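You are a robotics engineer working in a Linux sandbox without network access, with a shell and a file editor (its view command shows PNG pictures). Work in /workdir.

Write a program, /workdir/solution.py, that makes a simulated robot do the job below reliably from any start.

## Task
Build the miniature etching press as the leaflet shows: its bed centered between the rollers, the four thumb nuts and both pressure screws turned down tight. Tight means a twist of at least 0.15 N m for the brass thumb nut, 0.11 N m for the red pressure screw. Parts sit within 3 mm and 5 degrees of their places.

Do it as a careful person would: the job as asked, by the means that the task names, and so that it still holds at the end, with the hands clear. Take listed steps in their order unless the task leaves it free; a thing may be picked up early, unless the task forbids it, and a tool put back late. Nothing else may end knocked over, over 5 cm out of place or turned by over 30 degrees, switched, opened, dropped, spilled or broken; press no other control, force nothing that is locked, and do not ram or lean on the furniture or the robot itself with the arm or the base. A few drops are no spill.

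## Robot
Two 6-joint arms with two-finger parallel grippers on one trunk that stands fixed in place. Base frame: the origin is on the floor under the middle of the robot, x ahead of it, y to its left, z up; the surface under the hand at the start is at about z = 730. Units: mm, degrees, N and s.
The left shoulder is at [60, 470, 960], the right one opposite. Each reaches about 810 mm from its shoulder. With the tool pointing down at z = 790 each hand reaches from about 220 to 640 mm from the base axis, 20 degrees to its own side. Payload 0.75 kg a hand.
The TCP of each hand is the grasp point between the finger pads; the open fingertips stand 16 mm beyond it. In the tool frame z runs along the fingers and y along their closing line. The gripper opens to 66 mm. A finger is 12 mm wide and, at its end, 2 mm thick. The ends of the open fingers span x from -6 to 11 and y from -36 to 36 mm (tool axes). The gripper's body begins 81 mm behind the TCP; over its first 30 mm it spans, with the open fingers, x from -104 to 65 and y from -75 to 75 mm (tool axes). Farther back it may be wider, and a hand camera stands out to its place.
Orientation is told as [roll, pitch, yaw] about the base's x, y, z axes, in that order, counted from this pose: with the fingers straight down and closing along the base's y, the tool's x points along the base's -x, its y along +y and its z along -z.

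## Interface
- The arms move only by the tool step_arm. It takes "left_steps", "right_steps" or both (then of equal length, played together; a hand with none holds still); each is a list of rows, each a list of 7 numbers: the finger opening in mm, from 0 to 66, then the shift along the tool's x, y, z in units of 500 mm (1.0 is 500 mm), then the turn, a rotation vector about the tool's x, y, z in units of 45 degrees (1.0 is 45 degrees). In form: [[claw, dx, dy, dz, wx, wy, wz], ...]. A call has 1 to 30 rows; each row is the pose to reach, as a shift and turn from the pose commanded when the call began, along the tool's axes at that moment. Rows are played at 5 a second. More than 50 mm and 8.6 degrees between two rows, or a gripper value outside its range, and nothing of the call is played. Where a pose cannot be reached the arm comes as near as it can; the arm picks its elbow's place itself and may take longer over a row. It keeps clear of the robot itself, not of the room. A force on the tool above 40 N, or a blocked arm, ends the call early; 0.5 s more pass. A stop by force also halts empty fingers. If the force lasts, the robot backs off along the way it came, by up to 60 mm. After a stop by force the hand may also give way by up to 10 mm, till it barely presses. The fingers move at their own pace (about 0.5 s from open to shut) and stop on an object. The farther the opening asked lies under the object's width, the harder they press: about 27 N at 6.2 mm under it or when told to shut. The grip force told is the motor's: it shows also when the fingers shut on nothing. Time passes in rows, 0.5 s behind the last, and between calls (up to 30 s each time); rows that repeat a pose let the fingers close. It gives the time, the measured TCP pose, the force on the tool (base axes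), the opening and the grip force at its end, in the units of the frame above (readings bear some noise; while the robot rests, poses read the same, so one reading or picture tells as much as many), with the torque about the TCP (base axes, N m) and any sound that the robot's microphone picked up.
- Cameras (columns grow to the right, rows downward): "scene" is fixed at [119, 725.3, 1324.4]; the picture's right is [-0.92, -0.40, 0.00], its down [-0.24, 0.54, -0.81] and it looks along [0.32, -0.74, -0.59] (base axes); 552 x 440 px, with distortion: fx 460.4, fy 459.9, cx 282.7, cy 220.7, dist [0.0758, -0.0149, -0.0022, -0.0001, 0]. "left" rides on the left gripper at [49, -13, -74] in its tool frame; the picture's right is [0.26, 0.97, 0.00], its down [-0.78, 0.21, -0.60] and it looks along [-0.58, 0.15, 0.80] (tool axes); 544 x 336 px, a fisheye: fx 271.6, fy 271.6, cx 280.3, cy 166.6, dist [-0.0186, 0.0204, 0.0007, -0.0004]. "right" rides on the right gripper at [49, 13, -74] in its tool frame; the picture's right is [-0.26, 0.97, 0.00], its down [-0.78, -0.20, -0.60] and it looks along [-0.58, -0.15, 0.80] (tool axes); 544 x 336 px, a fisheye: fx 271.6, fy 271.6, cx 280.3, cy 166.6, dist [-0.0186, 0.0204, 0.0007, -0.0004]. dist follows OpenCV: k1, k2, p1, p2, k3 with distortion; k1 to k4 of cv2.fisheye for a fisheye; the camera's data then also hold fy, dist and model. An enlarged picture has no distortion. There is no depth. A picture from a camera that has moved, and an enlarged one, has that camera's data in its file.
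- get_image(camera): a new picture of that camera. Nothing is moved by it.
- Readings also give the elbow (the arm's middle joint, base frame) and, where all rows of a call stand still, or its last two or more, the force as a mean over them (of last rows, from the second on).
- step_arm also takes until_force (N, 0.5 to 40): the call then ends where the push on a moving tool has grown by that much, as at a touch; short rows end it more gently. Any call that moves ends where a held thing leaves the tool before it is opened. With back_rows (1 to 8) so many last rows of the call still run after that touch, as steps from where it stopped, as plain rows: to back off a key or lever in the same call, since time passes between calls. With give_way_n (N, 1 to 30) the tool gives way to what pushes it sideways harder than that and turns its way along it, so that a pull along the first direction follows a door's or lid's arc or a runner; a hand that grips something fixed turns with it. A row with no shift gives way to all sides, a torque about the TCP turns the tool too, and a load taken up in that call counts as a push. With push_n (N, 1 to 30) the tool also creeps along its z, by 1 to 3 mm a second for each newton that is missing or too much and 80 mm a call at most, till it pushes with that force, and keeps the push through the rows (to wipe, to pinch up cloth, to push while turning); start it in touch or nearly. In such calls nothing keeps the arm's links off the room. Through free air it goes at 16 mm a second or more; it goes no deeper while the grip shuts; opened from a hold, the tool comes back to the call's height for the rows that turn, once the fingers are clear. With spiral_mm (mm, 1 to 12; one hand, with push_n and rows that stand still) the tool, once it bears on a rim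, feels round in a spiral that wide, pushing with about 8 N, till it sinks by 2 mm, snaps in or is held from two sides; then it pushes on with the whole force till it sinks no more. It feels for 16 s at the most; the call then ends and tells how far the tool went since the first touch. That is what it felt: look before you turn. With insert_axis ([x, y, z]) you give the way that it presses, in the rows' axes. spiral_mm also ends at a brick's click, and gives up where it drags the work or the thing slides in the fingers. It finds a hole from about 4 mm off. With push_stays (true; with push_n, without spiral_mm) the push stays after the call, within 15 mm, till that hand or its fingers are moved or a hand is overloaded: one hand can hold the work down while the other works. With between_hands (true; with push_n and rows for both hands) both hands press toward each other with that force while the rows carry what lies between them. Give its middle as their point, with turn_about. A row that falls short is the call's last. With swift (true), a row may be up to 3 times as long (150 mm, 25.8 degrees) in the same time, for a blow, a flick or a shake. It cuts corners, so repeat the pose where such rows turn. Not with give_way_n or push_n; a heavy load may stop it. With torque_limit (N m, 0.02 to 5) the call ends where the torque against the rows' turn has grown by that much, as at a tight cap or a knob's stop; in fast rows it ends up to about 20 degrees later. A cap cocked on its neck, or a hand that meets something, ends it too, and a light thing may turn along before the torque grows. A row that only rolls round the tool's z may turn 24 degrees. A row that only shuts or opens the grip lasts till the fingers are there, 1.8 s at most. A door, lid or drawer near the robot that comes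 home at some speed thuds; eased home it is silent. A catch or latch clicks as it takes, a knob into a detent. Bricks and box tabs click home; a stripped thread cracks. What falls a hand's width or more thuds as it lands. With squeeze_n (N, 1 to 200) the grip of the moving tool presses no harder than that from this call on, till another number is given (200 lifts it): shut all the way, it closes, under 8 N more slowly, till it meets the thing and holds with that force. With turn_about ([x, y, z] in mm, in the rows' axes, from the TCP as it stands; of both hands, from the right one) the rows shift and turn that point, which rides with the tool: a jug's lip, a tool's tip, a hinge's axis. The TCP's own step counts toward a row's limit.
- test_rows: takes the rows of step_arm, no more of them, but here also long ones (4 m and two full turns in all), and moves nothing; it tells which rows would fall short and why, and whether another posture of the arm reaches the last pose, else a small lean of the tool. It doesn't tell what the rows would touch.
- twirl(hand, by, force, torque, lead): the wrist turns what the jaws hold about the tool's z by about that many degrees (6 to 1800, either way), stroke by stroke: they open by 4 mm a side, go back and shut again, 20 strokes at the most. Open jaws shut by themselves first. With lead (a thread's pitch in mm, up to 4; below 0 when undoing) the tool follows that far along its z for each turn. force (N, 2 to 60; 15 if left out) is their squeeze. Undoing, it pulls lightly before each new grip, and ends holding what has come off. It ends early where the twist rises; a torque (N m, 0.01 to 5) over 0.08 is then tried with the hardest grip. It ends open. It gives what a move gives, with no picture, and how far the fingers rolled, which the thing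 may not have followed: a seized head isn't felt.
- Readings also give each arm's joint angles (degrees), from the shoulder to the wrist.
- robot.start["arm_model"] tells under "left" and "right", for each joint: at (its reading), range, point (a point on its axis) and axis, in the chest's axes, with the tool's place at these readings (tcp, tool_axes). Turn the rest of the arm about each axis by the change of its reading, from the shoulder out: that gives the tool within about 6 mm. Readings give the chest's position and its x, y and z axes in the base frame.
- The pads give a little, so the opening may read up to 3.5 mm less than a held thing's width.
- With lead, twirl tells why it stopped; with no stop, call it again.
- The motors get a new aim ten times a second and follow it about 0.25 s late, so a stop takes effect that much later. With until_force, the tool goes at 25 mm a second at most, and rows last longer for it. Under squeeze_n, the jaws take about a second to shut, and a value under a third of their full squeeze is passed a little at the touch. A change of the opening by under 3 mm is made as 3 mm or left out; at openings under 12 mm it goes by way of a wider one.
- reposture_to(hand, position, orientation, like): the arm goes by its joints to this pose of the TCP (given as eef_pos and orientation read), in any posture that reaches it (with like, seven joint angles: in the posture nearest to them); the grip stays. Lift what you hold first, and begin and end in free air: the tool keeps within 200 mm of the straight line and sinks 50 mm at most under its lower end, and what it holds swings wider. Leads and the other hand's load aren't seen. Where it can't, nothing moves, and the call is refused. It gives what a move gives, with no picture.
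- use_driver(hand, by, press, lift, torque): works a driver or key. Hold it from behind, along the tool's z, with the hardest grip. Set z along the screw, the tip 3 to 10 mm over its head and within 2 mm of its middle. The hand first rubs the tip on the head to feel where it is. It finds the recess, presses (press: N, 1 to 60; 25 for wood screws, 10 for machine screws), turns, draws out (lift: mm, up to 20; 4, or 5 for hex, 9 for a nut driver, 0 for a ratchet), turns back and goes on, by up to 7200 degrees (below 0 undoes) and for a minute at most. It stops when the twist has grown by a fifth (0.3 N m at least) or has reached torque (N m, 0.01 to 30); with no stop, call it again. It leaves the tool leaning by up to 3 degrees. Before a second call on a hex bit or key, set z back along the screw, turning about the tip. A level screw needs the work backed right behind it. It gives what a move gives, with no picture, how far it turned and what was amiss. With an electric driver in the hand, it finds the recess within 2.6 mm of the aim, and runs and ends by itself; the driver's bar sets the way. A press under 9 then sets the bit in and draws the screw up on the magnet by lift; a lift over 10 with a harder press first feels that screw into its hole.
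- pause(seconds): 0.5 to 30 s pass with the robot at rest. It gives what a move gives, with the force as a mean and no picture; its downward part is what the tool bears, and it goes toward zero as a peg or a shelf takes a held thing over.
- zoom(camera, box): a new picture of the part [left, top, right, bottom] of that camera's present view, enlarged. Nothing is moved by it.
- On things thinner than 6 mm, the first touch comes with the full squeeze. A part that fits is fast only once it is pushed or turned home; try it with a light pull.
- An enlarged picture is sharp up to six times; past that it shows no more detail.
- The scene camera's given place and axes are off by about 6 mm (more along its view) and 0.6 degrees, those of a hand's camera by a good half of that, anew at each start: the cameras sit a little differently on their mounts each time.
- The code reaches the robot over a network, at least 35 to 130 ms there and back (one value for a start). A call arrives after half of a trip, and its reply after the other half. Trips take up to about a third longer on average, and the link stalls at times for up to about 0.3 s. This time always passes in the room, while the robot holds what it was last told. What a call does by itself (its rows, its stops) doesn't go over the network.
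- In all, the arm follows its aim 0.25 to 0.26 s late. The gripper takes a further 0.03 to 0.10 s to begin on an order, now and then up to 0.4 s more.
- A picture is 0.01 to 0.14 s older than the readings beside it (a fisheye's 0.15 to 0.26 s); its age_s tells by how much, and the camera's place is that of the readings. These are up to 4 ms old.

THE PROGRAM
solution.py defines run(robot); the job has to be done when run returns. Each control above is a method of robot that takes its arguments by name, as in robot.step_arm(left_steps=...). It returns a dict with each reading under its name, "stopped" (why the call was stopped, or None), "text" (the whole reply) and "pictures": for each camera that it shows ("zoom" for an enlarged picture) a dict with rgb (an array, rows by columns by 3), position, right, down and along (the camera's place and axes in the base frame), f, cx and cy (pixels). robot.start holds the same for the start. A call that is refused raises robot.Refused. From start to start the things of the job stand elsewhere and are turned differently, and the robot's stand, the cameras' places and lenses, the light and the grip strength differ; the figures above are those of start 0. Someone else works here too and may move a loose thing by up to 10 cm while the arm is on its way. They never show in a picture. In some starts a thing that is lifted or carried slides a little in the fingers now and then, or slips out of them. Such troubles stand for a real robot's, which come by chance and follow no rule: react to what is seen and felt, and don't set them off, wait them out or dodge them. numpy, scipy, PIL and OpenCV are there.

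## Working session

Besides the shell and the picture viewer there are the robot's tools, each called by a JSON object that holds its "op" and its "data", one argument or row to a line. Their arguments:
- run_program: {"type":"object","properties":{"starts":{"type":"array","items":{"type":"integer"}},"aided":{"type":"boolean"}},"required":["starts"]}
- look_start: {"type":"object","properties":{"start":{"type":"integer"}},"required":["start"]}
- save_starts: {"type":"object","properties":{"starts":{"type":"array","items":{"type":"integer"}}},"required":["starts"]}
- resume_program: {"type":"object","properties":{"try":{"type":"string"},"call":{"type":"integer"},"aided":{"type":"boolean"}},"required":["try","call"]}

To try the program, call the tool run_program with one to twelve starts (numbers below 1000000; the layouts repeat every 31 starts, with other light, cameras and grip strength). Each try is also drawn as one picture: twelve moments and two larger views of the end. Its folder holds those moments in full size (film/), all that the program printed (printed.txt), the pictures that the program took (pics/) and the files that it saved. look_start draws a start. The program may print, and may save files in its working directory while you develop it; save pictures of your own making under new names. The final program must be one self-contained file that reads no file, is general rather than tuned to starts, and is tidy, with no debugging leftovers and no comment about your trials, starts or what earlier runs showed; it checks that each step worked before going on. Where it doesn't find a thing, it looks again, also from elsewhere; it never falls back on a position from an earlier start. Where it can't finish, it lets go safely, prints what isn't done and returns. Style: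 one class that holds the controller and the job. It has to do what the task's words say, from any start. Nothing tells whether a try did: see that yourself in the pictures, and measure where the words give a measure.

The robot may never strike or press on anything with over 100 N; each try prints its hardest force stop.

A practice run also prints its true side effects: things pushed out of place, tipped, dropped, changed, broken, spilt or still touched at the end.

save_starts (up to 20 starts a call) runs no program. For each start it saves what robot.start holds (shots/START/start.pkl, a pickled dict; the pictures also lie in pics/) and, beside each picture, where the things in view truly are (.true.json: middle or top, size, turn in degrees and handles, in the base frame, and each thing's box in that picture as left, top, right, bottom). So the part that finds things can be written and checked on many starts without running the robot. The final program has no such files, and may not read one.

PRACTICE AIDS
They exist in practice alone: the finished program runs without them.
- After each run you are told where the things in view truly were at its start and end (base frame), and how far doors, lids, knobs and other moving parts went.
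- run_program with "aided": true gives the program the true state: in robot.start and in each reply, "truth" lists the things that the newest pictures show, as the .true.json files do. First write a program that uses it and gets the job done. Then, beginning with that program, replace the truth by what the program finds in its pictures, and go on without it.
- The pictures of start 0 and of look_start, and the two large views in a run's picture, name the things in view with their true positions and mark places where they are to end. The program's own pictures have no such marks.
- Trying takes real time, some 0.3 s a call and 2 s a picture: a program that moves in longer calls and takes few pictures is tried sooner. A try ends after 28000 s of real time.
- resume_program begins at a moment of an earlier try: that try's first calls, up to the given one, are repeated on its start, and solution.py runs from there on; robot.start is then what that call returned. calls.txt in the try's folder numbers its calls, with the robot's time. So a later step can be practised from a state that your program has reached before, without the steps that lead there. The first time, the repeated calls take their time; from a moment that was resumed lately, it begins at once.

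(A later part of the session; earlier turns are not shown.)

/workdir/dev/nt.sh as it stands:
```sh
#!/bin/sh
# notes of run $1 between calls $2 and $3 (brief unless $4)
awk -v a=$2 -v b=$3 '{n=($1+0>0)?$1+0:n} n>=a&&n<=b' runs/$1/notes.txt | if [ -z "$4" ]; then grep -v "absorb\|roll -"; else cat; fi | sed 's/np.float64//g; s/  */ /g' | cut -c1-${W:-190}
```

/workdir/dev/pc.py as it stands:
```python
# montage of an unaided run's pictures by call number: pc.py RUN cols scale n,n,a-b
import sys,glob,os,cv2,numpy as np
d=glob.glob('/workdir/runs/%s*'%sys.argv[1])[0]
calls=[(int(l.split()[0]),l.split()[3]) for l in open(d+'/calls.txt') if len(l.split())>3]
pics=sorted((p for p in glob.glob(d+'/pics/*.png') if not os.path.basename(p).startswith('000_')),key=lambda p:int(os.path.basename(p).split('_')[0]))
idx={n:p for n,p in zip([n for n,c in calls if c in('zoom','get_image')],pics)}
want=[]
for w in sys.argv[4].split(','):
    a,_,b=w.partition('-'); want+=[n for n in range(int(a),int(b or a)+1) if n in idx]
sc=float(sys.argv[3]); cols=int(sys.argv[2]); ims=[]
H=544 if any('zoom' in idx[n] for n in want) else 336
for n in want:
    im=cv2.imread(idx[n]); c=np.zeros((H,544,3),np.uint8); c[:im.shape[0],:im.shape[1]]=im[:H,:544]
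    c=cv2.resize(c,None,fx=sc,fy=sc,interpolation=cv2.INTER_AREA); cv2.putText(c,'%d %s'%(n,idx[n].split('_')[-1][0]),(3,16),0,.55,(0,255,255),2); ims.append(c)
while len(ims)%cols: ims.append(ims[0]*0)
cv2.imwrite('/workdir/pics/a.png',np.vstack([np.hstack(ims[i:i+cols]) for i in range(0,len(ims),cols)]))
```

{"op": "run_program", "data": {
  "starts": [86,90,48,50,56,57,58,60,61,82,83,85],
  "aided": true
}}

```text
start 86: the program ran to its end; ended at 1206 s after 953 calls; force stops 0; side effects: none; picture: runs/059_start86/film.png
truly, at the start (base frame, mm): handwheel roller middle [627.0, -179.0, 755.0], turned -67.0 degrees; miniature press bed middle [550.0, 184.0, 734.0], turned -87.0 degrees; plain steel roller middle [685.0, -143.0, 755.0], turned -67.0 degrees; brass lower bearing middle [668.0, 251.0, 739.0], turned -118.0 degrees; black upper bearing middle [714.0, 363.0, 741.0], turned -88.0 degrees; press bridge middle [414.0, 99.0, 736.0], turned 23.0 degrees; brass lower bearing middle [465.0, 265.0, 739.0], turned -158.0 degrees; black upper bearing middle [647.0, 355.0, 741.0], turned -139.0 degrees; press bridge middle [395.0, 18.0, 736.0], turned 73.0 degrees; brass thumb nut middle [422.0, -81.0, 737.0], turned -151.0 degrees; brass thumb nut middle [369.0, -38.0, 737.0], turned -92.0 degrees; red pressure screw middle [553.0, -320.0, 758.0], turned -114.0 degrees; brass thumb nut middle [507.0, -85.0, 737.0], turned -67.0 degrees; brass thumb nut middle [495.0, -185.0, 737.0], turned -93.0 degrees; red pressure screw middle [533.0, -367.0, 758.0], turned -114.0 degrees; miniature press frame middle [565.0, 30.0, 782.0], turned -90.0 degrees
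truly, at the end (base frame, mm): handwheel roller middle [365.0, 19.0, 759.0], turned -89.0 degrees; miniature press bed middle [365.0, 28.0, 776.0], turned -89.0 degrees; plain steel roller middle [528.0, -458.0, 743.0], turned -1.0 degrees; brass lower bearing middle [364.0, 70.0, 756.0], turned -89.0 degrees; black upper bearing middle [714.0, 363.0, 741.0], turned -88.0 degrees; press bridge middle [522.0, 423.0, 736.0], turned 90.0 degrees; brass lower bearing middle [366.0, -14.0, 756.0], turned 91.0 degrees; black upper bearing middle [647.0, 355.0, 741.0], turned -139.0 degrees; press bridge middle [482.0, 342.0, 736.0], turned 60.0 degrees; brass thumb nut middle [422.0, -81.0, 737.0], turned -151.0 degrees; brass thumb nut middle [445.0, -400.0, 737.0], turned -133.0 degrees; brass thumb nut middle [507.0, -85.0, 737.0], turned -67.0 degrees; brass thumb nut middle [495.0, -185.0, 737.0], turned -93.0 degrees; red pressure screw middle [533.0, -367.0, 758.0], turned -114.0 degrees; screw block middle [543.0, -344.0, 741.0], turned -114.0 degrees
397 once more: the plain roller is out of reach
429 once more: no plain roller can be found
489 once more: the grasp missed
509 once more: the grasp missed
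572 once more: the grasp missed
635 once more: the grasp missed
690 once more: the grasp missed
752 once more: the grasp missed
814 once more: the grasp missed
864 once more: the plain roller is not where it was
928 once more: the grasp missed
946 once more: the plain roller is out of reach
Stopped: the plain roller is out of reach. Not done: put in the plain roller; put in the upper bearing; check the plain roller; put in the upper bearing; put in the bridge; put in the bridge; check the bed; turn down a thumb nut; turn down a thumb nut; turn down a thumb nut; turn down a thumb nut; turn down a pressure screw; turn down a pressure screw.

start 90: the program ran to its end; ended at 1517 s after 988 calls; force stops 0; side effects: none; picture: runs/059_start90/film.png
truly, at the start (base frame, mm): handwheel roller middle [563.0, -209.0, 755.0], turned -108.0 degrees; miniature press bed middle [617.0, 95.0, 734.0], turned -91.0 degrees; plain steel roller middle [631.0, -220.0, 755.0], turned -108.0 degrees; brass lower bearing middle [432.0, -64.0, 739.0], turned 52.0 degrees; black upper bearing middle [681.0, 185.0, 741.0], turned -7.0 degrees; press bridge middle [544.0, 301.0, 736.0], turned 144.0 degrees; brass lower bearing middle [390.0, 168.0, 739.0], turned 159.0 degrees; black upper bearing middle [610.0, 266.0, 741.0], turned -120.0 degrees; press bridge middle [508.0, 178.0, 736.0], turned 105.0 degrees; brass thumb nut middle [456.0, -113.0, 737.0], turned -102.0 degrees; brass thumb nut middle [490.0, -182.0, 737.0], turned 19.0 degrees; red pressure screw middle [626.0, -343.0, 758.0], turned -102.0 degrees; brass thumb nut middle [403.0, -149.0, 737.0], turned -106.0 degrees; brass thumb nut middle [378.0, -204.0, 737.0], turned -73.0 degrees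; red pressure screw middle [615.0, -394.0, 758.0], turned -102.0 degrees; miniature press frame middle [565.0, -20.0, 782.0], turned -90.0 degrees
truly, at the end (base frame, mm): handwheel roller middle [353.0, 8.0, 758.0], turned -90.0 degrees; miniature press bed middle [352.0, 17.0, 776.0], turned -90.0 degrees; plain steel roller middle [352.0, 18.0, 792.0], turned -90.0 degrees; black upper bearing middle [352.0, 59.0, 796.0], turned 90.0 degrees; press bridge middle [351.0, 59.0, 817.0], turned 90.0 degrees; brass lower bearing middle [353.0, 59.0, 756.0], turned -90.0 degrees; black upper bearing middle [352.0, -25.0, 796.0], turned -90.0 degrees; press bridge middle [352.0, -25.0, 817.0], turned 90.0 degrees; brass thumb nut middle [382.0, 59.0, 828.0], turned -79.0 degrees; brass thumb nut middle [322.0, -25.0, 827.0], turned 45.0 degrees; red pressure screw middle [351.0, 59.0, 830.0], turned -85.0 degrees; brass thumb nut middle [322.0, 59.0, 827.0], turned -140.0 degrees; brass thumb nut middle [382.0, -25.0, 828.0], turned 1.0 degrees; red pressure screw middle [351.0, -25.0, 830.0], turned -59.0 degrees; screw block middle [620.0, -369.0, 741.0], turned -101.0 degrees; roller rest middle [596.0, -207.0, 743.0], turned -108.0 degrees

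start 48: the program ran to its end; ended at 1834 s after 1249 calls; force stops 0; side effects: none; picture: runs/059_start48/film.png
truly, at the start (base frame, mm): handwheel roller middle [513.0, -171.0, 755.0], turned -90.0 degrees; miniature press bed middle [535.0, 159.0, 734.0], turned -91.0 degrees; plain steel roller middle [581.0, -161.0, 755.0], turned -90.0 degrees; brass lower bearing middle [658.0, 261.0, 739.0], turned 102.0 degrees; black upper bearing middle [594.0, 2.0, 741.0], turned 168.0 degrees; press bridge middle [528.0, 291.0, 736.0], turned 85.0 degrees; brass lower bearing middle [391.0, 267.0, 739.0], turned 175.0 degrees; black upper bearing middle [332.0, 78.0, 741.0], turned 12.0 degrees; press bridge middle [346.0, 354.0, 736.0], turned -85.0 degrees; brass thumb nut middle [289.0, -74.0, 737.0], turned -62.0 degrees; brass thumb nut middle [361.0, -157.0, 737.0], turned -106.0 degrees; red pressure screw middle [451.0, -321.0, 758.0], turned -103.0 degrees; brass thumb nut middle [270.0, -185.0, 737.0], turned 24.0 degrees; brass thumb nut middle [365.0, -249.0, 737.0], turned -122.0 degrees; red pressure screw middle [440.0, -372.0, 758.0], turned -103.0 degrees; miniature press frame middle [465.0, 30.0, 782.0], turned -90.0 degrees
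truly, at the end (base frame, mm): handwheel roller middle [318.0, -19.0, 760.0], turned -87.0 degrees; miniature press bed middle [317.0, -11.0, 777.0], turned 93.0 degrees; plain steel roller middle [317.0, -11.0, 794.0], turned -87.0 degrees; brass lower bearing middle [315.0, 32.0, 757.0], turned 93.0 degrees; black upper bearing middle [315.0, 32.0, 797.0], turned 93.0 degrees; press bridge middle [320.0, -52.0, 818.0], turned 93.0 degrees; brass lower bearing middle [320.0, -52.0, 757.0], turned -87.0 degrees; press bridge middle [315.0, 31.0, 818.0], turned -87.0 degrees; brass thumb nut middle [349.0, -50.0, 829.0], turned -13.0 degrees; brass thumb nut middle [345.0, 33.0, 829.0], turned 54.0 degrees; red pressure screw middle [315.0, 31.0, 831.0], turned 154.0 degrees; brass thumb nut middle [285.0, 30.0, 829.0], turned -86.0 degrees; brass thumb nut middle [289.0, -54.0, 829.0], turned -91.0 degrees; red pressure screw middle [320.0, -52.0, 831.0], turned -17.0 degrees; screw block middle [446.0, -347.0, 741.0], turned -103.0 degrees; roller rest middle [542.0, -160.0, 743.0], turned -89.0 degrees
173 once more: the thumb nut is not where it was
436 once more: the bed has turned in the fingers

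start 50: the program ran to its end; ended at 1751 s after 1118 calls; force stops 0; side effects: none; picture: runs/059_start50/film.png
truly, at the start (base frame, mm): handwheel roller middle [571.0, -124.0, 755.0], turned -97.0 degrees; miniature press bed middle [510.0, 218.0, 734.0], turned -71.0 degrees; plain steel roller middle [639.0, -122.0, 755.0], turned -97.0 degrees; brass lower bearing middle [550.0, 417.0, 739.0], turned -67.0 degrees; black upper bearing middle [663.0, 381.0, 741.0], turned -59.0 degrees; press bridge middle [446.0, 366.0, 736.0], turned 93.0 degrees; brass lower bearing middle [607.0, 326.0, 739.0], turned -1.0 degrees; black upper bearing middle [690.0, 285.0, 741.0], turned 43.0 degrees; press bridge middle [354.0, 158.0, 736.0], turned 137.0 degrees; brass thumb nut middle [351.0, 88.0, 737.0], turned -77.0 degrees; brass thumb nut middle [436.0, -18.0, 737.0], turned 46.0 degrees; red pressure screw middle [460.0, -170.0, 739.0], turned -35.0 degrees; brass thumb nut middle [372.0, -127.0, 737.0], turned -70.0 degrees; brass thumb nut middle [351.0, -220.0, 737.0], turned -68.0 degrees; red pressure screw middle [466.0, -267.0, 758.0], turned -84.0 degrees; miniature press frame middle [515.0, 80.0, 782.0], turned -90.0 degrees
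truly, at the end (base frame, mm): handwheel roller middle [310.0, -38.0, 759.0], turned -88.0 degrees; miniature press bed middle [310.0, -29.0, 776.0], turned -87.0 degrees; plain steel roller middle [309.0, -28.0, 792.0], turned -87.0 degrees; brass lower bearing middle [308.0, 13.0, 756.0], turned -88.0 degrees; black upper bearing middle [311.0, -71.0, 796.0], turned -87.0 degrees; press bridge middle [307.0, 13.0, 817.0], turned 92.0 degrees; brass lower bearing middle [312.0, -70.0, 756.0], turned 93.0 degrees; black upper bearing middle [307.0, 13.0, 796.0], turned -87.0 degrees; press bridge middle [310.0, -69.0, 817.0], turned -87.0 degrees; brass thumb nut middle [340.0, -69.0, 828.0], turned -31.0 degrees; brass thumb nut middle [337.0, 15.0, 828.0], turned -119.0 degrees; red pressure screw middle [307.0, 13.0, 830.0], turned -121.0 degrees; brass thumb nut middle [277.0, 13.0, 827.0], turned 174.0 degrees; brass thumb nut middle [280.0, -71.0, 827.0], turned -61.0 degrees; red pressure screw middle [310.0, -69.0, 830.0], turned -22.0 degrees; screw block middle [466.0, -239.0, 741.0], turned -81.0 degrees
590 STOP step_arm stopped in row 8 (left hand): the held thing left the tool; the commanded pose is now the measured one
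590 once more: stopped in row 8 (left hand): the held thing left the tool; the commanded pose is now the measured one

start 56: the program ran to its end; ended at 1681 s after 1076 calls; force stops 0; side effects: none; picture: runs/059_start56/film.png
truly, at the start (base frame, mm): handwheel roller middle [438.0, -245.0, 755.0], turned -107.0 degrees; miniature press bed middle [406.0, 91.0, 734.0], turned -77.0 degrees; plain steel roller middle [506.0, -255.0, 755.0], turned -107.0 degrees; brass lower bearing middle [238.0, 56.0, 739.0], turned -30.0 degrees; black upper bearing middle [561.0, -93.0, 741.0], turned 167.0 degrees; press bridge middle [308.0, 207.0, 736.0], turned 88.0 degrees; brass lower bearing middle [536.0, 79.0, 739.0], turned -159.0 degrees; black upper bearing middle [472.0, 223.0, 741.0], turned -57.0 degrees; press bridge middle [551.0, 298.0, 736.0], turned -24.0 degrees; brass thumb nut middle [359.0, -263.0, 737.0], turned -68.0 degrees; brass thumb nut middle [279.0, -162.0, 737.0], turned -119.0 degrees; red pressure screw middle [419.0, -367.0, 758.0], turned -66.0 degrees; brass thumb nut middle [286.0, -303.0, 737.0], turned 23.0 degrees; brass thumb nut middle [275.0, -255.0, 737.0], turned -90.0 degrees; red pressure screw middle [440.0, -414.0, 758.0], turned -66.0 degrees; miniature press frame middle [415.0, -70.0, 782.0], turned -90.0 degrees
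truly, at the end (base frame, mm): handwheel roller middle [311.0, -19.0, 760.0], turned -94.0 degrees; miniature press bed middle [312.0, -9.0, 777.0], turned -93.0 degrees; plain steel roller middle [312.0, -7.0, 794.0], turned -94.0 degrees; brass lower bearing middle [314.0, 34.0, 757.0], turned -93.0 degrees; black upper bearing middle [314.0, 34.0, 797.0], turned 86.0 degrees; press bridge middle [308.0, -51.0, 818.0], turned 86.0 degrees; black upper bearing middle [309.0, -50.0, 797.0], turned -93.0 degrees; press bridge middle [315.0, 34.0, 818.0], turned -94.0 degrees; brass thumb nut middle [279.0, -48.0, 829.0], turned -54.0 degrees; brass thumb nut middle [344.0, 32.0, 829.0], turned 19.0 degrees; red pressure screw middle [315.0, 34.0, 831.0], turned -158.0 degrees; brass thumb nut middle [339.0, -52.0, 829.0], turned 101.0 degrees; brass thumb nut middle [284.0, 36.0, 829.0], turned 161.0 degrees; red pressure screw middle [308.0, -51.0, 831.0], turned 19.0 degrees; screw block middle [431.0, -391.0, 741.0], turned -67.0 degrees; roller rest middle [474.0, -243.0, 743.0], turned -107.0 degrees

start 57: the program ran to its end; ended at 1797 s after 1178 calls; force stops 0; side effects: none; picture: runs/059_start57/film.png
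truly, at the start (base frame, mm): handwheel roller middle [455.0, -103.0, 755.0], turned -103.0 degrees; miniature press bed middle [382.0, 243.0, 734.0], turned -96.0 degrees; plain steel roller middle [523.0, -109.0, 755.0], turned -103.0 degrees; brass lower bearing middle [676.0, 347.0, 739.0], turned -179.0 degrees; black upper bearing middle [520.0, 203.0, 741.0], turned -83.0 degrees; press bridge middle [477.0, 379.0, 736.0], turned -12.0 degrees; brass lower bearing middle [639.0, 269.0, 739.0], turned 173.0 degrees; black upper bearing middle [271.0, 358.0, 741.0], turned 144.0 degrees; press bridge middle [375.0, 427.0, 736.0], turned 66.0 degrees; brass thumb nut middle [262.0, 3.0, 737.0], turned -122.0 degrees; brass thumb nut middle [263.0, -101.0, 737.0], turned -61.0 degrees; red pressure screw middle [355.0, -134.0, 739.0], turned -126.0 degrees; brass thumb nut middle [386.0, -58.0, 737.0], turned -58.0 degrees; brass thumb nut middle [275.0, -203.0, 737.0], turned -116.0 degrees; red pressure screw middle [472.0, -276.0, 758.0], turned -113.0 degrees; miniature press frame middle [415.0, 80.0, 782.0], turned -90.0 degrees
truly, at the end (base frame, mm): handwheel roller middle [322.0, -24.0, 760.0], turned -85.0 degrees; miniature press bed middle [321.0, -14.0, 777.0], turned -85.0 degrees; plain steel roller middle [321.0, -15.0, 794.0], turned -85.0 degrees; brass lower bearing middle [317.0, 28.0, 757.0], turned 95.0 degrees; black upper bearing middle [325.0, -56.0, 797.0], turned -85.0 degrees; press bridge middle [324.0, -56.0, 818.0], turned -85.0 degrees; brass lower bearing middle [324.0, -56.0, 757.0], turned -85.0 degrees; black upper bearing middle [317.0, 28.0, 797.0], turned 95.0 degrees; press bridge middle [318.0, 28.0, 818.0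], turned 94.0 degrees; brass thumb nut middle [294.0, -58.0, 829.0], turned -92.0 degrees; brass thumb nut middle [354.0, -53.0, 829.0], turned 9.0 degrees; red pressure screw middle [318.0, 28.0, 831.0], turned -133.0 degrees; brass thumb nut middle [287.0, 26.0, 829.0], turned -142.0 degrees; brass thumb nut middle [347.0, 31.0, 829.0], turned 42.0 degrees; red pressure screw middle [324.0, -56.0, 831.0], turned -49.0 degrees; screw block middle [481.0, -252.0, 741.0], turned -113.0 degrees
477 once more: the plain roller isn't down in its place

start 58: the program ran to its end; ended at 1548 s after 973 calls; force stops 0; side effects: none; picture: runs/059_start58/film.png
truly, at the start (base frame, mm): handwheel roller middle [452.0, -248.0, 755.0], turned -81.0 degrees; miniature press bed middle [522.0, 53.0, 734.0], turned 97.0 degrees; plain steel roller middle [517.0, -227.0, 755.0], turned -81.0 degrees; brass lower bearing middle [358.0, 145.0, 739.0], turned -150.0 degrees; black upper bearing middle [287.0, 9.0, 741.0], turned -173.0 degrees; press bridge middle [579.0, 188.0, 736.0], turned 45.0 degrees; brass lower bearing middle [309.0, 215.0, 739.0], turned -144.0 degrees; black upper bearing middle [385.0, 82.0, 741.0], turned -15.0 degrees; press bridge middle [500.0, 296.0, 736.0], turned -154.0 degrees; brass thumb nut middle [357.0, -188.0, 737.0], turned -71.0 degrees; brass thumb nut middle [315.0, -251.0, 737.0], turned -94.0 degrees; red pressure screw middle [555.0, -410.0, 758.0], turned -124.0 degrees; brass thumb nut middle [283.0, -197.0, 737.0], turned -127.0 degrees; brass thumb nut middle [412.0, -351.0, 737.0], turned -111.0 degrees; red pressure screw middle [526.0, -453.0, 758.0], turned -124.0 degrees; roller rest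 middle [483.0, -231.0, 743.0], turned -81.0 degrees
truly, at the end (base frame, mm): handwheel roller middle [313.0, -27.0, 760.0], turned -94.0 degrees; miniature press bed middle [315.0, -17.0, 777.0], turned 86.0 degrees; plain steel roller middle [314.0, -17.0, 794.0], turned -94.0 degrees; brass lower bearing middle [311.0, -59.0, 757.0], turned -94.0 degrees; black upper bearing middle [316.0, 24.0, 797.0], turned -94.0 degrees; press bridge middle [311.0, -59.0, 818.0], turned 86.0 degrees; brass lower bearing middle [316.0, 25.0, 757.0], turned -94.0 degrees; black upper bearing middle [311.0, -59.0, 797.0], turned 87.0 degrees; press bridge middle [316.0, 25.0, 818.0], turned -94.0 degrees; brass thumb nut middle [346.0, 23.0, 829.0], turned 89.0 degrees; brass thumb nut middle [281.0, -57.0, 829.0], turned -95.0 degrees; red pressure screw middle [316.0, 25.0, 831.0], turned 144.0 degrees; brass thumb nut middle [286.0, 27.0, 829.0], turned 126.0 degrees; brass thumb nut middle [341.0, -61.0, 829.0], turned -18.0 degrees; red pressure screw middle [311.0, -59.0, 831.0], turned -44.0 degrees; screw block middle [541.0, -432.0, 741.0], turned -124.0 degrees
289 once more: the bed is not where it was

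start 60: the program ran to its end; ended at 1759 s after 1079 calls; force stops 0; side effects: none; picture: runs/059_start60/film.png
truly, at the start (base frame, mm): handwheel roller middle [533.0, -85.0, 755.0], turned -78.0 degrees; miniature press bed middle [442.0, 227.0, 734.0], turned -89.0 degrees; plain steel roller middle [598.0, -62.0, 755.0], turned -78.0 degrees; brass lower bearing middle [340.0, 142.0, 739.0], turned -34.0 degrees; black upper bearing middle [585.0, 105.0, 741.0], turned 22.0 degrees; press bridge middle [576.0, 188.0, 736.0], turned -2.0 degrees; brass lower bearing middle [358.0, 453.0, 739.0], turned -138.0 degrees; black upper bearing middle [552.0, 327.0, 741.0], turned -110.0 degrees; press bridge middle [351.0, 323.0, 736.0], turned 10.0 degrees; brass thumb nut middle [436.0, -41.0, 737.0], turned -117.0 degrees; brass thumb nut middle [333.0, -98.0, 737.0], turned -75.0 degrees; red pressure screw middle [466.0, -244.0, 758.0], turned -95.0 degrees; brass thumb nut middle [289.0, -139.0, 737.0], turned -16.0 degrees; brass thumb nut middle [430.0, -122.0, 737.0], turned -123.0 degrees; red pressure screw middle [461.0, -296.0, 758.0], turned -95.0 degrees; miniature press frame middle [465.0, 80.0, 782.0], turned -90.0 degrees
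truly, at the end (base frame, mm): handwheel roller middle [318.0, -26.0, 760.0], turned -85.0 degrees; miniature press bed middle [316.0, -16.0, 777.0], turned -85.0 degrees; plain steel roller middle [317.0, -17.0, 794.0], turned -85.0 degrees; black upper bearing middle [314.0, 25.0, 797.0], turned 95.0 degrees; press bridge middle [321.0, -59.0, 818.0], turned 95.0 degrees; brass lower bearing middle [314.0, 25.0, 757.0], turned -85.0 degrees; black upper bearing middle [320.0, -58.0, 797.0], turned -86.0 degrees; press bridge middle [314.0, 25.0, 818.0], turned 95.0 degrees; brass thumb nut middle [343.0, 28.0, 829.0], turned 89.0 degrees; brass thumb nut middle [291.0, -61.0, 829.0], turned -126.0 degrees; red pressure screw middle [314.0, 25.0, 831.0], turned 150.0 degrees; brass thumb nut middle [350.0, -56.0, 829.0], turned 39.0 degrees; brass thumb nut middle [284.0, 23.0, 829.0], turned 139.0 degrees; red pressure screw middle [321.0, -59.0, 831.0], turned -18.0 degrees; screw block middle [464.0, -269.0, 741.0], turned -96.0 degrees
492 once more: the upper bearing isn't down in its place

start 61: the program ran to its end; ended at 1270 s after 993 calls; force stops 0; side effects: none; picture: runs/059_start61/film.png
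truly, at the start (base frame, mm): handwheel roller middle [569.0, -89.0, 755.0], turned -91.0 degrees; miniature press bed middle [483.0, 301.0, 734.0], turned -59.0 degrees; plain steel roller middle [637.0, -80.0, 755.0], turned -91.0 degrees; brass lower bearing middle [528.0, 418.0, 739.0], turned -101.0 degrees; black upper bearing middle [351.0, 354.0, 741.0], turned -2.0 degrees; press bridge middle [434.0, 527.0, 736.0], turned 89.0 degrees; brass lower bearing middle [618.0, 264.0, 739.0], turned -164.0 degrees; black upper bearing middle [369.0, 452.0, 741.0], turned 92.0 degrees; press bridge middle [639.0, 367.0, 736.0], turned 54.0 degrees; brass thumb nut middle [495.0, -33.0, 737.0], turned -102.0 degrees; brass thumb nut middle [481.0, 28.0, 737.0], turned -121.0 degrees; red pressure screw middle [516.0, -103.0, 739.0], turned 114.0 degrees; brass thumb nut middle [371.0, -121.0, 737.0], turned 76.0 degrees; brass thumb nut middle [438.0, -44.0, 737.0], turned -169.0 degrees; red pressure screw middle [495.0, -296.0, 739.0], turned 75.0 degrees; miniature press frame middle [515.0, 130.0, 782.0], turned -90.0 degrees
truly, at the end (base frame, mm): handwheel roller middle [339.0, -28.0, 759.0], turned -84.0 degrees; miniature press bed middle [338.0, -17.0, 776.0], turned 96.0 degrees; plain steel roller middle [333.0, -19.0, 793.0], turned -84.0 degrees; brass lower bearing middle [334.0, 24.0, 756.0], turned -84.0 degrees; black upper bearing middle [351.0, 354.0, 741.0], turned -2.0 degrees; press bridge middle [434.0, 527.0, 736.0], turned 89.0 degrees; brass lower bearing middle [342.0, -60.0, 756.0], turned -84.0 degrees; black upper bearing middle [369.0, 452.0, 741.0], turned 92.0 degrees; press bridge middle [639.0, 367.0, 736.0], turned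 54.0 degrees; brass thumb nut middle [495.0, -33.0, 737.0], turned -102.0 degrees; brass thumb nut middle [481.0, 28.0, 737.0], turned -121.0 degrees; red pressure screw middle [516.0, -103.0, 739.0], turned 114.0 degrees; brass thumb nut middle [371.0, -121.0, 737.0], turned 76.0 degrees; brass thumb nut middle [440.0, -240.0, 737.0], turned -163.0 degrees; red pressure screw middle [495.0, -296.0, 739.0], turned 75.0 degrees; screw block middle [485.0, -136.0, 741.0], turned -84.0 degrees
120 STOP step_arm stopped in row 2 (left hand): the held thing left the tool; the commanded pose is now the measured one
124 once more: stopped in row 2 (left hand): the held thing left the tool; the commanded pose is now the measured one
411 once more: the plain roller isn't down in its place
433 STOP step_arm stopped in row 2 (right hand): the held thing left the tool; the commanded pose is now the measured one
433 once more: stopped in row 2 (right hand): the held thing left the tool; the commanded pose is now the measured one
496 once more: the grasp missed
517 once more: the grasp missed
632 once more: the fingers met something
654 once more: the grasp missed
674 once more: the fingers met something
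826 once more: the grasp missed
857 once more: the fingers met something
876 once more: the grasp missed
958 once more: the grasp missed
986 once more: the grasp missed
Stopped: the grasp missed. Not done: put in the plain roller; put in the upper bearing; check the plain roller; put in the upper bearing; put in the bridge; put in the bridge; check the bed; turn down a thumb nut; turn down a thumb nut; turn down a thumb nut; turn down a thumb nut; turn down a pressure screw; turn down a pressure screw.

start 82: the program ran to its end; ended at 1913 s after 1216 calls; force stops 0; side effects: none; picture: runs/059_start82/film.png
truly, at the start (base frame, mm): handwheel roller middle [503.0, -92.0, 755.0], turned -104.0 degrees; miniature press bed middle [390.0, 250.0, 734.0], turned -100.0 degrees; plain steel roller middle [572.0, -98.0, 755.0], turned -104.0 degrees; brass lower bearing middle [341.0, 374.0, 739.0], turned 38.0 degrees; black upper bearing middle [565.0, 381.0, 741.0], turned -131.0 degrees; press bridge middle [442.0, 409.0, 736.0], turned -96.0 degrees; brass lower bearing middle [574.0, 241.0, 739.0], turned 172.0 degrees; black upper bearing middle [630.0, 189.0, 741.0], turned 61.0 degrees; press bridge middle [453.0, 355.0, 736.0], turned -99.0 degrees; brass thumb nut middle [418.0, -99.0, 737.0], turned 178.0 degrees; brass thumb nut middle [375.0, -18.0, 737.0], turned -77.0 degrees; red pressure screw middle [546.0, -211.0, 739.0], turned 171.0 degrees; brass thumb nut middle [311.0, -92.0, 737.0], turned 50.0 degrees; brass thumb nut middle [379.0, -139.0, 737.0], turned -57.0 degrees; red pressure screw middle [504.0, -317.0, 758.0], turned -100.0 degrees; miniature press frame middle [465.0, 80.0, 782.0], turned -90.0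 degrees
truly, at the end (base frame, mm): handwheel roller middle [308.0, -22.0, 760.0], turned -86.0 degrees; miniature press bed middle [307.0, -14.0, 777.0], turned 95.0 degrees; plain steel roller middle [307.0, -14.0, 794.0], turned -85.0 degrees; brass lower bearing middle [303.0, 29.0, 757.0], turned 94.0 degrees; black upper bearing middle [310.0, -56.0, 797.0], turned -85.0 degrees; press bridge middle [303.0, 28.0, 818.0], turned -86.0 degrees; brass lower bearing middle [310.0, -55.0, 757.0], turned -86.0 degrees; black upper bearing middle [303.0, 28.0, 797.0], turned 95.0 degrees; press bridge middle [310.0, -56.0, 818.0], turned -86.0 degrees; brass thumb nut middle [333.0, 31.0, 829.0], turned -21.0 degrees; red pressure screw middle [303.0, 28.0, 831.0], turned 87.0 degrees; brass thumb nut middle [339.0, -53.0, 829.0], turned 103.0 degrees; brass thumb nut middle [273.0, 26.0, 829.0], turned -155.0 degrees; red pressure screw middle [310.0, -56.0, 831.0], turned -21.0 degrees; screw block middle [509.0, -291.0, 741.0], turned -100.0 degrees

start 83: the program ran to its end; ended at 1720 s after 1090 calls; force stops 0; side effects: none; picture: runs/059_start83/film.png
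truly, at the start (base frame, mm): handwheel roller middle [445.0, -156.0, 755.0], turned -90.0 degrees; miniature press bed middle [426.0, 219.0, 734.0], turned -105.0 degrees; plain steel roller middle [513.0, -146.0, 755.0], turned -90.0 degrees; brass lower bearing middle [415.0, -54.0, 739.0], turned -78.0 degrees; black upper bearing middle [530.0, 437.0, 741.0], turned -170.0 degrees; press bridge middle [273.0, 245.0, 736.0], turned -40.0 degrees; brass lower bearing middle [563.0, 346.0, 739.0], turned -170.0 degrees; black upper bearing middle [471.0, 441.0, 741.0], turned -6.0 degrees; press bridge middle [430.0, 351.0, 736.0], turned -166.0 degrees; brass thumb nut middle [255.0, -25.0, 737.0], turned 99.0 degrees; brass thumb nut middle [249.0, -90.0, 737.0], turned -60.0 degrees; red pressure screw middle [389.0, -205.0, 739.0], turned -48.0 degrees; brass thumb nut middle [308.0, -144.0, 737.0], turned -56.0 degrees; brass thumb nut middle [243.0, -141.0, 737.0], turned -42.0 degrees; red pressure screw middle [488.0, -319.0, 758.0], turned -80.0 degrees; roller rest middle [478.0, -144.0, 743.0], turned -90.0 degrees
truly, at the end (base frame, mm): handwheel roller middle [326.0, -24.0, 760.0], turned -85.0 degrees; miniature press bed middle [325.0, -14.0, 777.0], turned -85.0 degrees; plain steel roller middle [325.0, -14.0, 794.0], turned -86.0 degrees; brass lower bearing middle [329.0, -55.0, 757.0], turned -85.0 degrees; black upper bearing middle [328.0, -56.0, 797.0], turned 94.0 degrees; press bridge middle [329.0, -57.0, 818.0], turned 95.0 degrees; brass lower bearing middle [321.0, 28.0, 757.0], turned -85.0 degrees; black upper bearing middle [322.0, 27.0, 797.0], turned -85.0 degrees; press bridge middle [321.0, 27.0, 818.0], turned -85.0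 degrees; brass thumb nut middle [299.0, -58.0, 829.0], turned -30.0 degrees; brass thumb nut middle [358.0, -53.0, 829.0], turned -90.0 degrees; red pressure screw middle [321.0, 27.0, 831.0], turned -76.0 degrees; brass thumb nut middle [351.0, 30.0, 829.0], turned 93.0 degrees; brass thumb nut middle [292.0, 25.0, 829.0], turned 102.0 degrees; red pressure screw middle [329.0, -57.0, 831.0], turned 6.0 degrees; screw block middle [484.0, -294.0, 741.0], turned -81.0 degrees
153 once more: there is no room for the fingers
171 STOP step_arm stopped in row 8 (right hand): the held thing left the tool; the commanded pose is now the measured one
171 once more: stopped in row 8 (right hand): the held thing left the tool; the commanded pose is now the measured one

start 85: the program ran to its end; ended at 2074 s after 1412 calls; force stops 0; side effects: none; picture: runs/059_start85/film.png
truly, at the start (base frame, mm): handwheel roller middle [505.0, -46.0, 755.0], turned -77.0 degrees; miniature press bed middle [534.0, 290.0, 734.0], turned -81.0 degrees; plain steel roller middle [569.0, -21.0, 755.0], turned -77.0 degrees; brass lower bearing middle [462.0, 373.0, 739.0], turned -161.0 degrees; black upper bearing middle [624.0, 136.0, 741.0], turned 136.0 degrees; press bridge middle [346.0, 423.0, 736.0], turned -144.0 degrees; brass lower bearing middle [623.0, 209.0, 739.0], turned 102.0 degrees; black upper bearing middle [300.0, 351.0, 741.0], turned 80.0 degrees; press bridge middle [539.0, 416.0, 736.0], turned -160.0 degrees; brass thumb nut middle [383.0, -19.0, 737.0], turned 126.0 degrees; brass thumb nut middle [320.0, -2.0, 737.0], turned -40.0 degrees; red pressure screw middle [487.0, -213.0, 758.0], turned -52.0 degrees; brass thumb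 nut middle [343.0, -63.0, 737.0], turned -58.0 degrees; brass thumb nut middle [266.0, -82.0, 737.0], turned -99.0 degrees; red pressure screw middle [518.0, -254.0, 758.0], turned -52.0 degrees; miniature press frame middle [465.0, 130.0, 782.0], turned -90.0 degrees
truly, at the end (base frame, mm): handwheel roller middle [333.0, -28.0, 760.0], turned -85.0 degrees; miniature press bed middle [331.0, -19.0, 777.0], turned -85.0 degrees; plain steel roller middle [332.0, -18.0, 794.0], turned -85.0 degrees; brass lower bearing middle [329.0, 23.0, 757.0], turned -85.0 degrees; black upper bearing middle [329.0, 23.0, 797.0], turned 95.0 degrees; press bridge middle [328.0, 23.0, 818.0], turned -86.0 degrees; brass lower bearing middle [336.0, -61.0, 757.0], turned 95.0 degrees; black upper bearing middle [336.0, -61.0, 797.0], turned -85.0 degrees; press bridge middle [335.0, -61.0, 818.0], turned -86.0 degrees; brass thumb nut middle [358.0, 25.0, 829.0], turned -83.0 degrees; brass thumb nut middle [365.0, -58.0, 829.0], turned 10.0 degrees; red pressure screw middle [328.0, 23.0, 831.0], turned -164.0 degrees; brass thumb nut middle [299.0, 21.0, 829.0], turned -157.0 degrees; brass thumb nut middle [305.0, -63.0, 829.0], turned -80.0 degrees; red pressure screw middle [335.0, -61.0, 831.0], turned 12.0 degrees; screw block middle [503.0, -234.0, 741.0], turned -52.0 degrees
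139 STOP step_arm stopped in row 2 (left hand): the held thing left the tool; the commanded pose is now the measured one
143 once more: stopped in row 2 (left hand): the held thing left the tool; the commanded pose is now the measured one
197 once more: there is no room for the fingers
275 STOP reposture_to stopped (right hand): the held thing left the tool; the commanded pose is now the measured one
275 once more: stopped (right hand): the held thing left the tool; the commanded pose is now the measured one
288 once more: the thumb nut is not where it was
795 STOP step_arm stopped in row 4 (left hand): the held thing left the tool; the commanded pose is now the measured one
795 once more: stopped in row 4 (left hand): the held thing left the tool; the commanded pose is now the measured one
824 once more: no bridge can be found
858 once more: no bridge can be found
```

```bash
cd /workdir; W=160 dev/nt.sh 059_start86 395 512 | grep -v "hop err\| id -"
```

```text
397 see roller rest s0.69 n544 t0.92 b0.03 [-7.26 9.19 3.92 2.79 0.92 0.69]
397 !!!! FAILED RuntimeError('the plain roller is out of reach') t 515.1 ['lay', 'fetch', 'relay']
400 rise 15 [-0.86 0.44 15.09]
400 -- take right plain roller [ 670.87 -140.25 755. ] cost 8.3 tilt 30 t 520.8
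403 see roller rest s0.78 n373 t0.98 b0.00 [ 3.02 -2.32 -2.23 -0.21 -0.27 -0.97]
406 see roller rest s0.83 n221 t0.97 b0.00 [ 0.62 -0.49 0.04 -0.32 0.01 0.1 ]
408 see roller rest s0.83 n229 t0.97 b0.00 [ 0.17 -0.02 1.07 -0.24 -0.01 0.06]
410 see roller rest s0.84 n224 t0.97 b0.00 [-0.03 0.13 0.36 -0.11 -0.03 -0.06]
413 sink 19.9 short -0.3 moved [ 1.44 0.43 -20.18] F [-2.8, -1.4, 2.4]
415 rise 40 [-0.94 0.86 34.76]
416 held plain rol s0.88 n146 change [-0.02 -0.88 -2.42 1.22 0. -0.04] pos [ 3.64 -0.02 12.55] w 25.4
416 -- aside plain roller
420 held plain rol s0.90 n137 change [-0.11 0.03 -1.6 -2.08 0.02 0.34] pos [ 3.71 -0.13 14.15] w 25.2
424 sink 6.8 short 1.9 moved [ 1.31 -0.15 -4.9 ] F [-10.0, 0.6, 9.1]
428 rise 40 [ 0.96 0.14 40.98]
428 let go plain roller [0.2 0. 0.2] [ 0.2 -0.1 0. ] [0.2 0. 0. ] [ 1. -0.6 41.3]
429 NOT SEEN plain roller s0.66 n152 t0.34 b0.32 [ 4.03 -0.88 0.18 -0.73 0. 0.93]
429 put at [ 520. -460. 743.]
429 !!!! FAILED RuntimeError('no plain roller can be found') t 560.2 ['lay', 'fetch']
432 rise 97 [-0.1 0.92 98.25]
435 see frame s0.85 n539 t0.90 b0.00 [-7.22 -2.9 -1.06 -0.13 0.53 7.25]
474 id +roller re s0.63 n459 b0.11 i1.00 t0.90 w0.89 [ 641.23 -158.8 730. ]
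477 -- take right plain roller [ 672.26 -144.91 755. ] cost 7.0 tilt 30 t 613.9
480 see roller rest s0.61 n373 t0.95 b0.04 [ 4.22 0.02 -3.1 1.3 -0.82 -0.71]
483 see roller rest s0.69 n231 t0.98 b0.02 [ 1.18 -0.44 -0.84 -1.51 -0.63 -0.03]
485 see roller rest s0.68 n224 t0.98 b0.02 [-0.28 -0.07 -0.73 -0.98 -0.54 -0.02]
488 sink 19.9 short 0.8 moved [ 2.23 0.03 -19.06] F [2.1, 1.0, 3.3]
489 !!!! FAILED RuntimeError('the grasp missed') t 632.1 ['lay', 'fetch', 'relay', 'take', 'take', 'grip']
492 rise 151 [ -6.64 1.3 152.63]
496 id +roller re s0.63 n561 b0.04 i0.98 t0.97 w0.84 [ 644.52 -157.84 730. ]
496 -- take right plain roller [ 675.62 -144.1 755. ] cost 10.5 tilt 30 t 641.2
500 see roller rest s0.61 n373 t0.98 b0.02 [ 1.4 0.08 -0.66 1.16 -0.68 -0.5 ]
503 see roller rest s0.68 n229 t0.98 b0.02 [ 0.41 -0.58 -1.06 -1.44 -0.68 0.06]
505 see roller rest s0.68 n222 t0.98 b0.02 [-0.15 0.08 -0.44 -0.97 -0.66 -0.04]
508 sink 20.1 short -0.8 moved [ 0.33 -0.26 -20.83] F [-1.5, -0.7, 2.4]
509 !!!! FAILED RuntimeError('the grasp missed') t 664.1 ['lay', 'fetch', 'relay', 'take', 'take', 'grip']
512 rise 150 [ -7.9 0.83 150.59]
```

```bash
cd /workdir; W=160 dev/nt.sh 059_start61 372 520 | grep -v "hop err\| id -"
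```

```text
372 see roller rest s0.69 n325 t0.80 b0.11 [-6.79 1.69 -1.87 0.15 0.56 0.11]
375 see roller rest s0.66 n199 t0.73 b0.19 [1.15 0.2 0.78 0.08 1.01 0.05]
377 see roller rest s0.64 n183 t0.69 b0.20 [-0.1 -0.11 0.34 0.03 0.94 0.07]
379 sink 22.6 short -1.8 moved [ 1.61 -0.69 -24.43] F [-10.5, -6.3, 3.5]
381 rise 40 [-1.96 -1.37 31.38]
382 held plain rol s0.94 n139 change [ 0.08 1.55 -2.38 -0.51 0.03 -0.16] pos [ 0.37 -0.08 12.71] w 25.1
382 -- insert right plain roller [ 0. 0. 64.2] t 501.1
386 held plain rol s0.88 n139 change [ 0.02 0.16 -0.14 0.03 -0.01 0.03] pos [ 0.27 -0.09 12.9 ] w 25.1
387 see frame s0.83 n237 t0.86 b0.00 [ 1.89 2.09 -0.28 0.42 -0.19 -0.11]
390 held plain rol s0.80 n126 change [-0.04 0.02 0.07 0.02 -0.04 0.18] pos [ 0.23 -0.05 12.85] w 25.1
391 see frame s0.80 n273 t0.72 b0.00 [ 0.81 -0.04 -0.15 0.13 -0.35 -0.09]
396 held plain rol s0.82 n121 change [ 0.07 0.01 -0.74 0.02 0.03 -0.16] pos [ 0.48 -0.13 13.55] w 25.1
397 see frame s0.79 n266 t0.73 b0.00 [ 0.31 0.19 -0.05 0.15 -0.29 -0.13]
400 sink 4.3 short -0.5 moved [-0.7 -1.05 -4.9 ] F [-2.7, -3.2, -0.6]
400 inserted [-0.78 -0.67 0.46 0.01 0. -0.17]
404 rise 40 [15.64 -8.3 37.64]
404 let go plain roller [ 0.5 -0.8 -0.6] [-0.6 0.3 0.8] [-0.1 -0.1 0. ] [16.7 4.7 37.7]
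405 see frame s0.80 n220 t0.80 b0.00 [ 0.2 0.04 1.35 -0.02 0.19 0.23]
406 see_seated True s0.82 plain roller [-3.07 -2.47 63.04] tilt 29.8
410 see frame s0.91 n328 t0.88 b0.00 [-2.13 -1.99 -3.22 -0.52 0.01 -0.19]
411 see_seated True s0.91 plain roller [-2.59 -1.97 65.22] tilt 29.8
411 seated -2 plain roller [-2.59 -1.97 1.02] 1.2 TRUE [-2.1 -0.8 63. ]
411 !!!! FAILED RuntimeError("the plain roller isn't down in its place") t 541.6 ['lay', 'confirm']
413 -- take right plain roller [329.91 -18.32 795.22] cost 0.0 tilt 1 t 544.1
416 see frame s0.83 n281 t0.83 b0.00 [ 0.44 -0.5 -0.02 0.01 0.36 -0.09]
417 see_seated True s0.86 plain roller [-2.22 -1.65 65.88] tilt 29.9
420 see frame s0.81 n326 t0.84 b0.00 [ 0.53 0.49 0.4 -0.02 -0.26 -0.14]
421 see_seated True s0.91 plain roller [-2.32 -1.94 65.41] tilt 29.9
423 see frame s0.82 n334 t0.83 b0.00 [-0.07 -0.66 -0.23 -0.21 0.28 0.18]
424 see_seated True s0.89 plain roller [-2.27 -1.44 65.83] tilt 29.8
426 see frame s0.82 n311 t0.83 b0.00 [-0.22 0.5 0.78 0.09 0.08 0.07]
427 see_seated True s0.90 plain roller [-2.42 -1.76 65.32] tilt 29.8
429 sink 22.2 short -1.5 moved [ -0.04 -0.28 -23.73] F [-0.9, -0.6, 1.2]
431 rise 40 [-2.41 -0.76 36.28]
432 held plain rol s0.87 n194 change [ 0.09 0.17 0.09 0.24 0. -0.42] pos [ 3.41 0.09 10.15] w 25.1
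432 -- insert right plain roller [ 0. 0. 64.2] t 564.6
433 STOP stopped in row 2 (right hand): the held thing left the tool; the commanded pose is now the measured one
433 !!!! FAILED RuntimeError('stopped in row 2 (right hand): the held thing left the tool; the commanded pose is now the measured one') t 566.8 ['lay', 'insert'
436 rise 11 [-0.39 -0.73 19.13]
441 see frame s0.89 n554 t0.88 b0.00 [-4.62 -3.03 -1.83 -0.29 0.32 7.62]
480 id +roller re s0.68 n412 b0.00 i0.99 t1.00 w0.75 [605.21 -75.5 730. ]
483 -- take right plain roller [639.19 -74.36 755. ] cost 4.4 tilt 36 t 626.3
486 see roller rest s0.60 n382 t0.98 b0.02 [-2.91 3.06 3.91 1.84 -0.83 -0.62]
489 see roller rest s0.66 n228 t0.96 b0.04 [ 1.36 -0.02 2. 1.07 -0.35 -0.22]
491 see roller rest s0.66 n232 t0.95 b0.05 [-0.07 0.07 0.05 0.51 -0.49 -0.01]
493 see roller rest s0.66 n231 t0.95 b0.05 [-0.02 -0.29 -0.17 0.59 -0.58 -0.09]
495 sink 21.1 short -0.3 moved [ 0.38 0.51 -21.42] F [-12.9, -6.5, 3.6]
496 !!!! FAILED RuntimeError('the grasp missed') t 648.4 ['lay', 'fetch', 'relay', 'take', 'take', 'grip']
499 rise 148 [ -2.29 -1.93 147.55]
503 id +roller re s0.64 n520 b0.01 i0.97 t0.98 w0.80 [602.46 -81.91 730. ]
503 -- take right plain roller [636.43 -80.5 755. ] cost 4.2 tilt 36 t 658.0
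507 see roller rest s0.54 n303 t0.87 b0.07 [-2.95 1.23 -1.75 -1.31 -0.49 -0.35]
510 see roller rest s0.56 n198 t0.97 b0.03 [-1.29 4.42 -1.31 3.17 0.52 0.1 ]
512 see roller rest s0.59 n187 t0.96 b0.04 [ 0.29 -0.08 1.23 3.71 0.1 -0.14]
516 sink 16.7 short 0.6 moved [ 1.07 1.32 -16.18] F [-12.1, -6.9, 5.9]
517 !!!! FAILED RuntimeError('the grasp missed') t 682.8 ['lay', 'fetch', 'take', 'take', 'grip']
520 rise 150 [ -1.46 0.3 149.82]
```

```bash
cd /workdir; W=160 dev/nt.sh 059_start86 429 477 | grep -v "hop err"; W=160 dev/nt.sh 059_start86 512 572 | grep " id "; cat dev/caselib.py; cat dev/cases.py | head -40; python3 dev/pc.py 059_start86 4 0.6 429,436-475 
```

```text
429 NOT SEEN plain roller s0.66 n152 t0.34 b0.32 [ 4.03 -0.88 0.18 -0.73 0. 0.93]
429 put at [ 520. -460. 743.]
429 !!!! FAILED RuntimeError('no plain roller can be found') t 560.2 ['lay', 'fetch']
432 rise 97 [-0.1 0.92 98.25]
435 see frame s0.85 n539 t0.90 b0.00 [-7.22 -2.9 -1.06 -0.13 0.53 7.25]
441 id -roller re s0.14 n412 b0.40 i0.85 t0.59 w0.63 [ 715.74 -586.08 730. ]
445 id -roller re s0.11 n547 b0.30 i0.78 t0.70 w1.00 [ 656.99 -583.3 730. ]
449 id -roller re s0.21 n661 b0.15 i0.88 t0.75 w1.00 [ 545.45 -588.52 730. ]
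470 id -roller re s0.40 n268 b0.34 i0.95 t0.66 w0.37 [ 640.94 -191.74 730. ]
474 id +roller re s0.63 n459 b0.11 i1.00 t0.90 w0.89 [ 641.23 -158.8 730. ]
477 -- take right plain roller [ 672.26 -144.91 755. ] cost 7.0 tilt 30 t 613.9
518 id -thumb nut s0.85 n103 b0.00 i0.97 t1.00 w0.67 [410.97 -81.61 737. ]
519 id -bridge s0.26 n108 b0.56 i0.99 t0.44 w0.47 [442.1 356.07 735. ]
523 id +bridge s0.86 n338 b0.00 i0.99 t0.89 w1.00 [512.41 419.07 735. ]
524 id +bridge s0.88 n327 b0.00 i0.98 t0.87 w1.00 [471.89 341.2 735. ]
526 id +thumb nut s0.81 n53 b0.00 i0.95 t1.00 w0.98 [411.05 -89.14 737. ]
527 id +upper bea s0.81 n345 b0.06 i1.00 t0.63 w1.00 [705.71 361.79 741. ]
528 id +upper bea s0.79 n335 b0.10 i1.00 t0.66 w1.00 [639.02 354.11 741. ]
540 id -thumb nut s0.94 n72 b0.00 i0.97 t1.00 w0.47 [505.21 -86.39 737. ]
544 id -screw blo s0.48 n56 b0.45 i1.00 t0.55 w0.22 [ 548.3 -306.35 730. ]
545 id +thumb nut s0.91 n151 b0.00 i0.98 t1.00 w0.99 [498.32 -86.51 737. ]
546 id +thumb nut s0.87 n153 b0.00 i0.97 t1.00 w0.99 [ 439.66 -402.27 737. ]
547 id -thumb nut s0.93 n51 b0.00 i0.98 t1.00 w0.24 [ 486.69 -184.76 737. ]
551 id +roller re s0.61 n524 b0.05 i1.00 t0.95 w0.94 [ 641.39 -163.11 730. ]
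552 id +screw blo s0.86 n240 b0.00 i1.00 t0.85 w1.00 [ 535.05 -349.72 730. ]
553 id +pressure s0.68 n151 b0.00 i0.99 t0.99 w0.98 [ 524.79 -372.93 758. ]
554 id +pressure s0.68 n139 b0.00 i0.99 t0.97 w0.99 [ 544.55 -324.88 758. ]
555 id -thumb nut s0.15 n29 b0.93 i0.84 t0.00 w0.19 [ 553.81 -305.92 737. ]
556 id -thumb nut s0.14 n52 b0.56 i0.00 t0.00 w0.98 [ 422.18 -586.36 737. ]
561 id +thumb nut s0.88 n139 b0.00 i0.98 t1.00 w0.99 [ 489.13 -191.76 737. ]
import sys,os,io,glob,copy; sys.path.insert(0,'/workdir/dev')
exec(open(os.environ.get('LIB','/workdir/dev/lib.py')).read()); exec(open('/workdir/dev/harness.py').read())
from util import mont
def unpack(d):
    d=dict(d); d['pictures']={c:{**p,'rgb':cv2.imdecode(p['png'],1)[:,:,::-1]} for c,p in d['pics'].items()}; return d
class Off(PressBuilder):
    def call(s,control,**kw): return s.reply
def cases(pattern='*'):
    for f in sorted(glob.glob('/workdir/dev/cases_%s.pkl'%pattern)):
        C,start=pickle.load(open(f,'rb')); lens=make_view(unpack(start)['pictures']['left'])
        for c in C: c['lens']=lens; c['name']='%s:%d'%(c['run'].split('start')[1],c['n']); yield c
def setup(c):
    class Un(pickle.Unpickler):
        def persistent_load(self,k): return c['lens'] if k=='lens' else NAMED[k[6:]].shape if k.startswith('shape ') else NAMED[k]
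    st,x=Un(io.BytesIO(c['state'])).load(); s=Off.__new__(Off); s.__dict__.update(st); s.reply=unpack(c['entry']); x=Record(**x)
    x.view=make_view(s.reply['pictures']['zoom']); tr=c['entry'].get('truth') or []; tr=sum(tr.values(),[]) if isinstance(tr,dict) else tr
    at=x.patch.spot if x.what=='id' else x.thing.pose[:3,3]
    x.true=min(tr,key=lambda t:norm(np.subtract(t['centre'],at)[:2]),default=None)
    if x.true and norm(np.subtract(x.true['centre'],at)[:2])>32: x.true=None
    return s,x
def overlay(view,shape,pose,text='',bl=()):
    im=(255*(view.rgb/255.)**.75).astype(np.uint8)
    if shape is not None:
        p,_,_=visible(view,shape,pose,bl,5)
        for u in project(view,apply(pose,p)) if len(p) else (): cv2.circle(im,(int(u[0]*16),int(u[1]*16)),10,(255,0,0),-1,cv2.LINE_AA,4)
        u=project(view,pose[:3,3])[0]; h=int(1.25*shape.radius*view.f[0]/norm(pose[:3,3]))
        im=cv2.resize(cv2.getRectSubPix(im,(2*h,2*h),tuple(map(float,u))),(320,320),interpolation=cv2.INTER_CUBIC)
    else: im=cv2.resize(im,(320,320))
    cv2.putText(im,text,(2,14),0,.45,(0,0,0),3); cv2.putText(im,text,(2,14),0,.45,(255,255,0),1); return im
# replays a run with the program that made it and dumps each identify / see of a loose thing
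import sys,os,io; sys.path.insert(0,'/workdir/dev')
from replay import Replay
run_=sys.argv[1]; os.makedirs('/tmp/rp_'+run_,exist_ok=True); os.chdir('/tmp/rp_'+run_)
exec(open(sys.argv[2]).read())
class R(Replay):
    def __getattr__(s,name):
        def f(**kw):
            e=s.L[s.i+1]
            if name=='reposture_to' and e[1]!=name: raise s.Refused()
            s.i+=1; assert e[1]==name,(s.i,e[1],name); return s.out(e)
        return f
rb=R(run_); CASES=[]
def snap(s,**extra):
    st={k:v for k,v in s.__dict__.items() if k not in ('robot','log','tried','truth')}; st['reading']={k:v for k,v in s.reading.items() if k not in('pictures','pics')}
    class Pk(pickle.Pickler):
        def persistent_id(self,o): return IDS.get(id(o)) or ('lens' if any(o is a.lens for a in s.arms) else None) or next(('shape '+k.name for k in KINDS if o is k.shape),None)
    b=io.BytesIO(); Pk(b).dump((st,extra)); e=rb.L[rb.i+1]
    CASES.append(dict(run=run_,n=e[0],state=b.getvalue(),entry=e[3]))
_i,_s=Dev.identify,Dev.see
def identify(s,arm,patch,kinds):
    i=rb.i; snap(s,what='id',arm=arm,patch=patch,kinds=kinds); _i(s,arm,patch,kinds)
    if rb.i==i: CASES.pop()
def see(s,arm,thing,doubt=10.):
    if thing is not s.frame and not thing.host: snap(s,what='see',arm=arm,thing=thing,doubt=doubt)
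    return _s(s,arm,thing,doubt)
Dev.identify,Dev.see,Dev.save,Dev.draw=identify,see,lambda s:0,lambda *a:0
try: run(rb)
except BaseException as e: print('ended',repr(e))
print(run_,rb.i,len(rb.L),len(CASES))
pickle.dump((CASES,rb.L[0][3]),open('/workdir/dev/cases_%s.pkl'%run_,'wb'))
```

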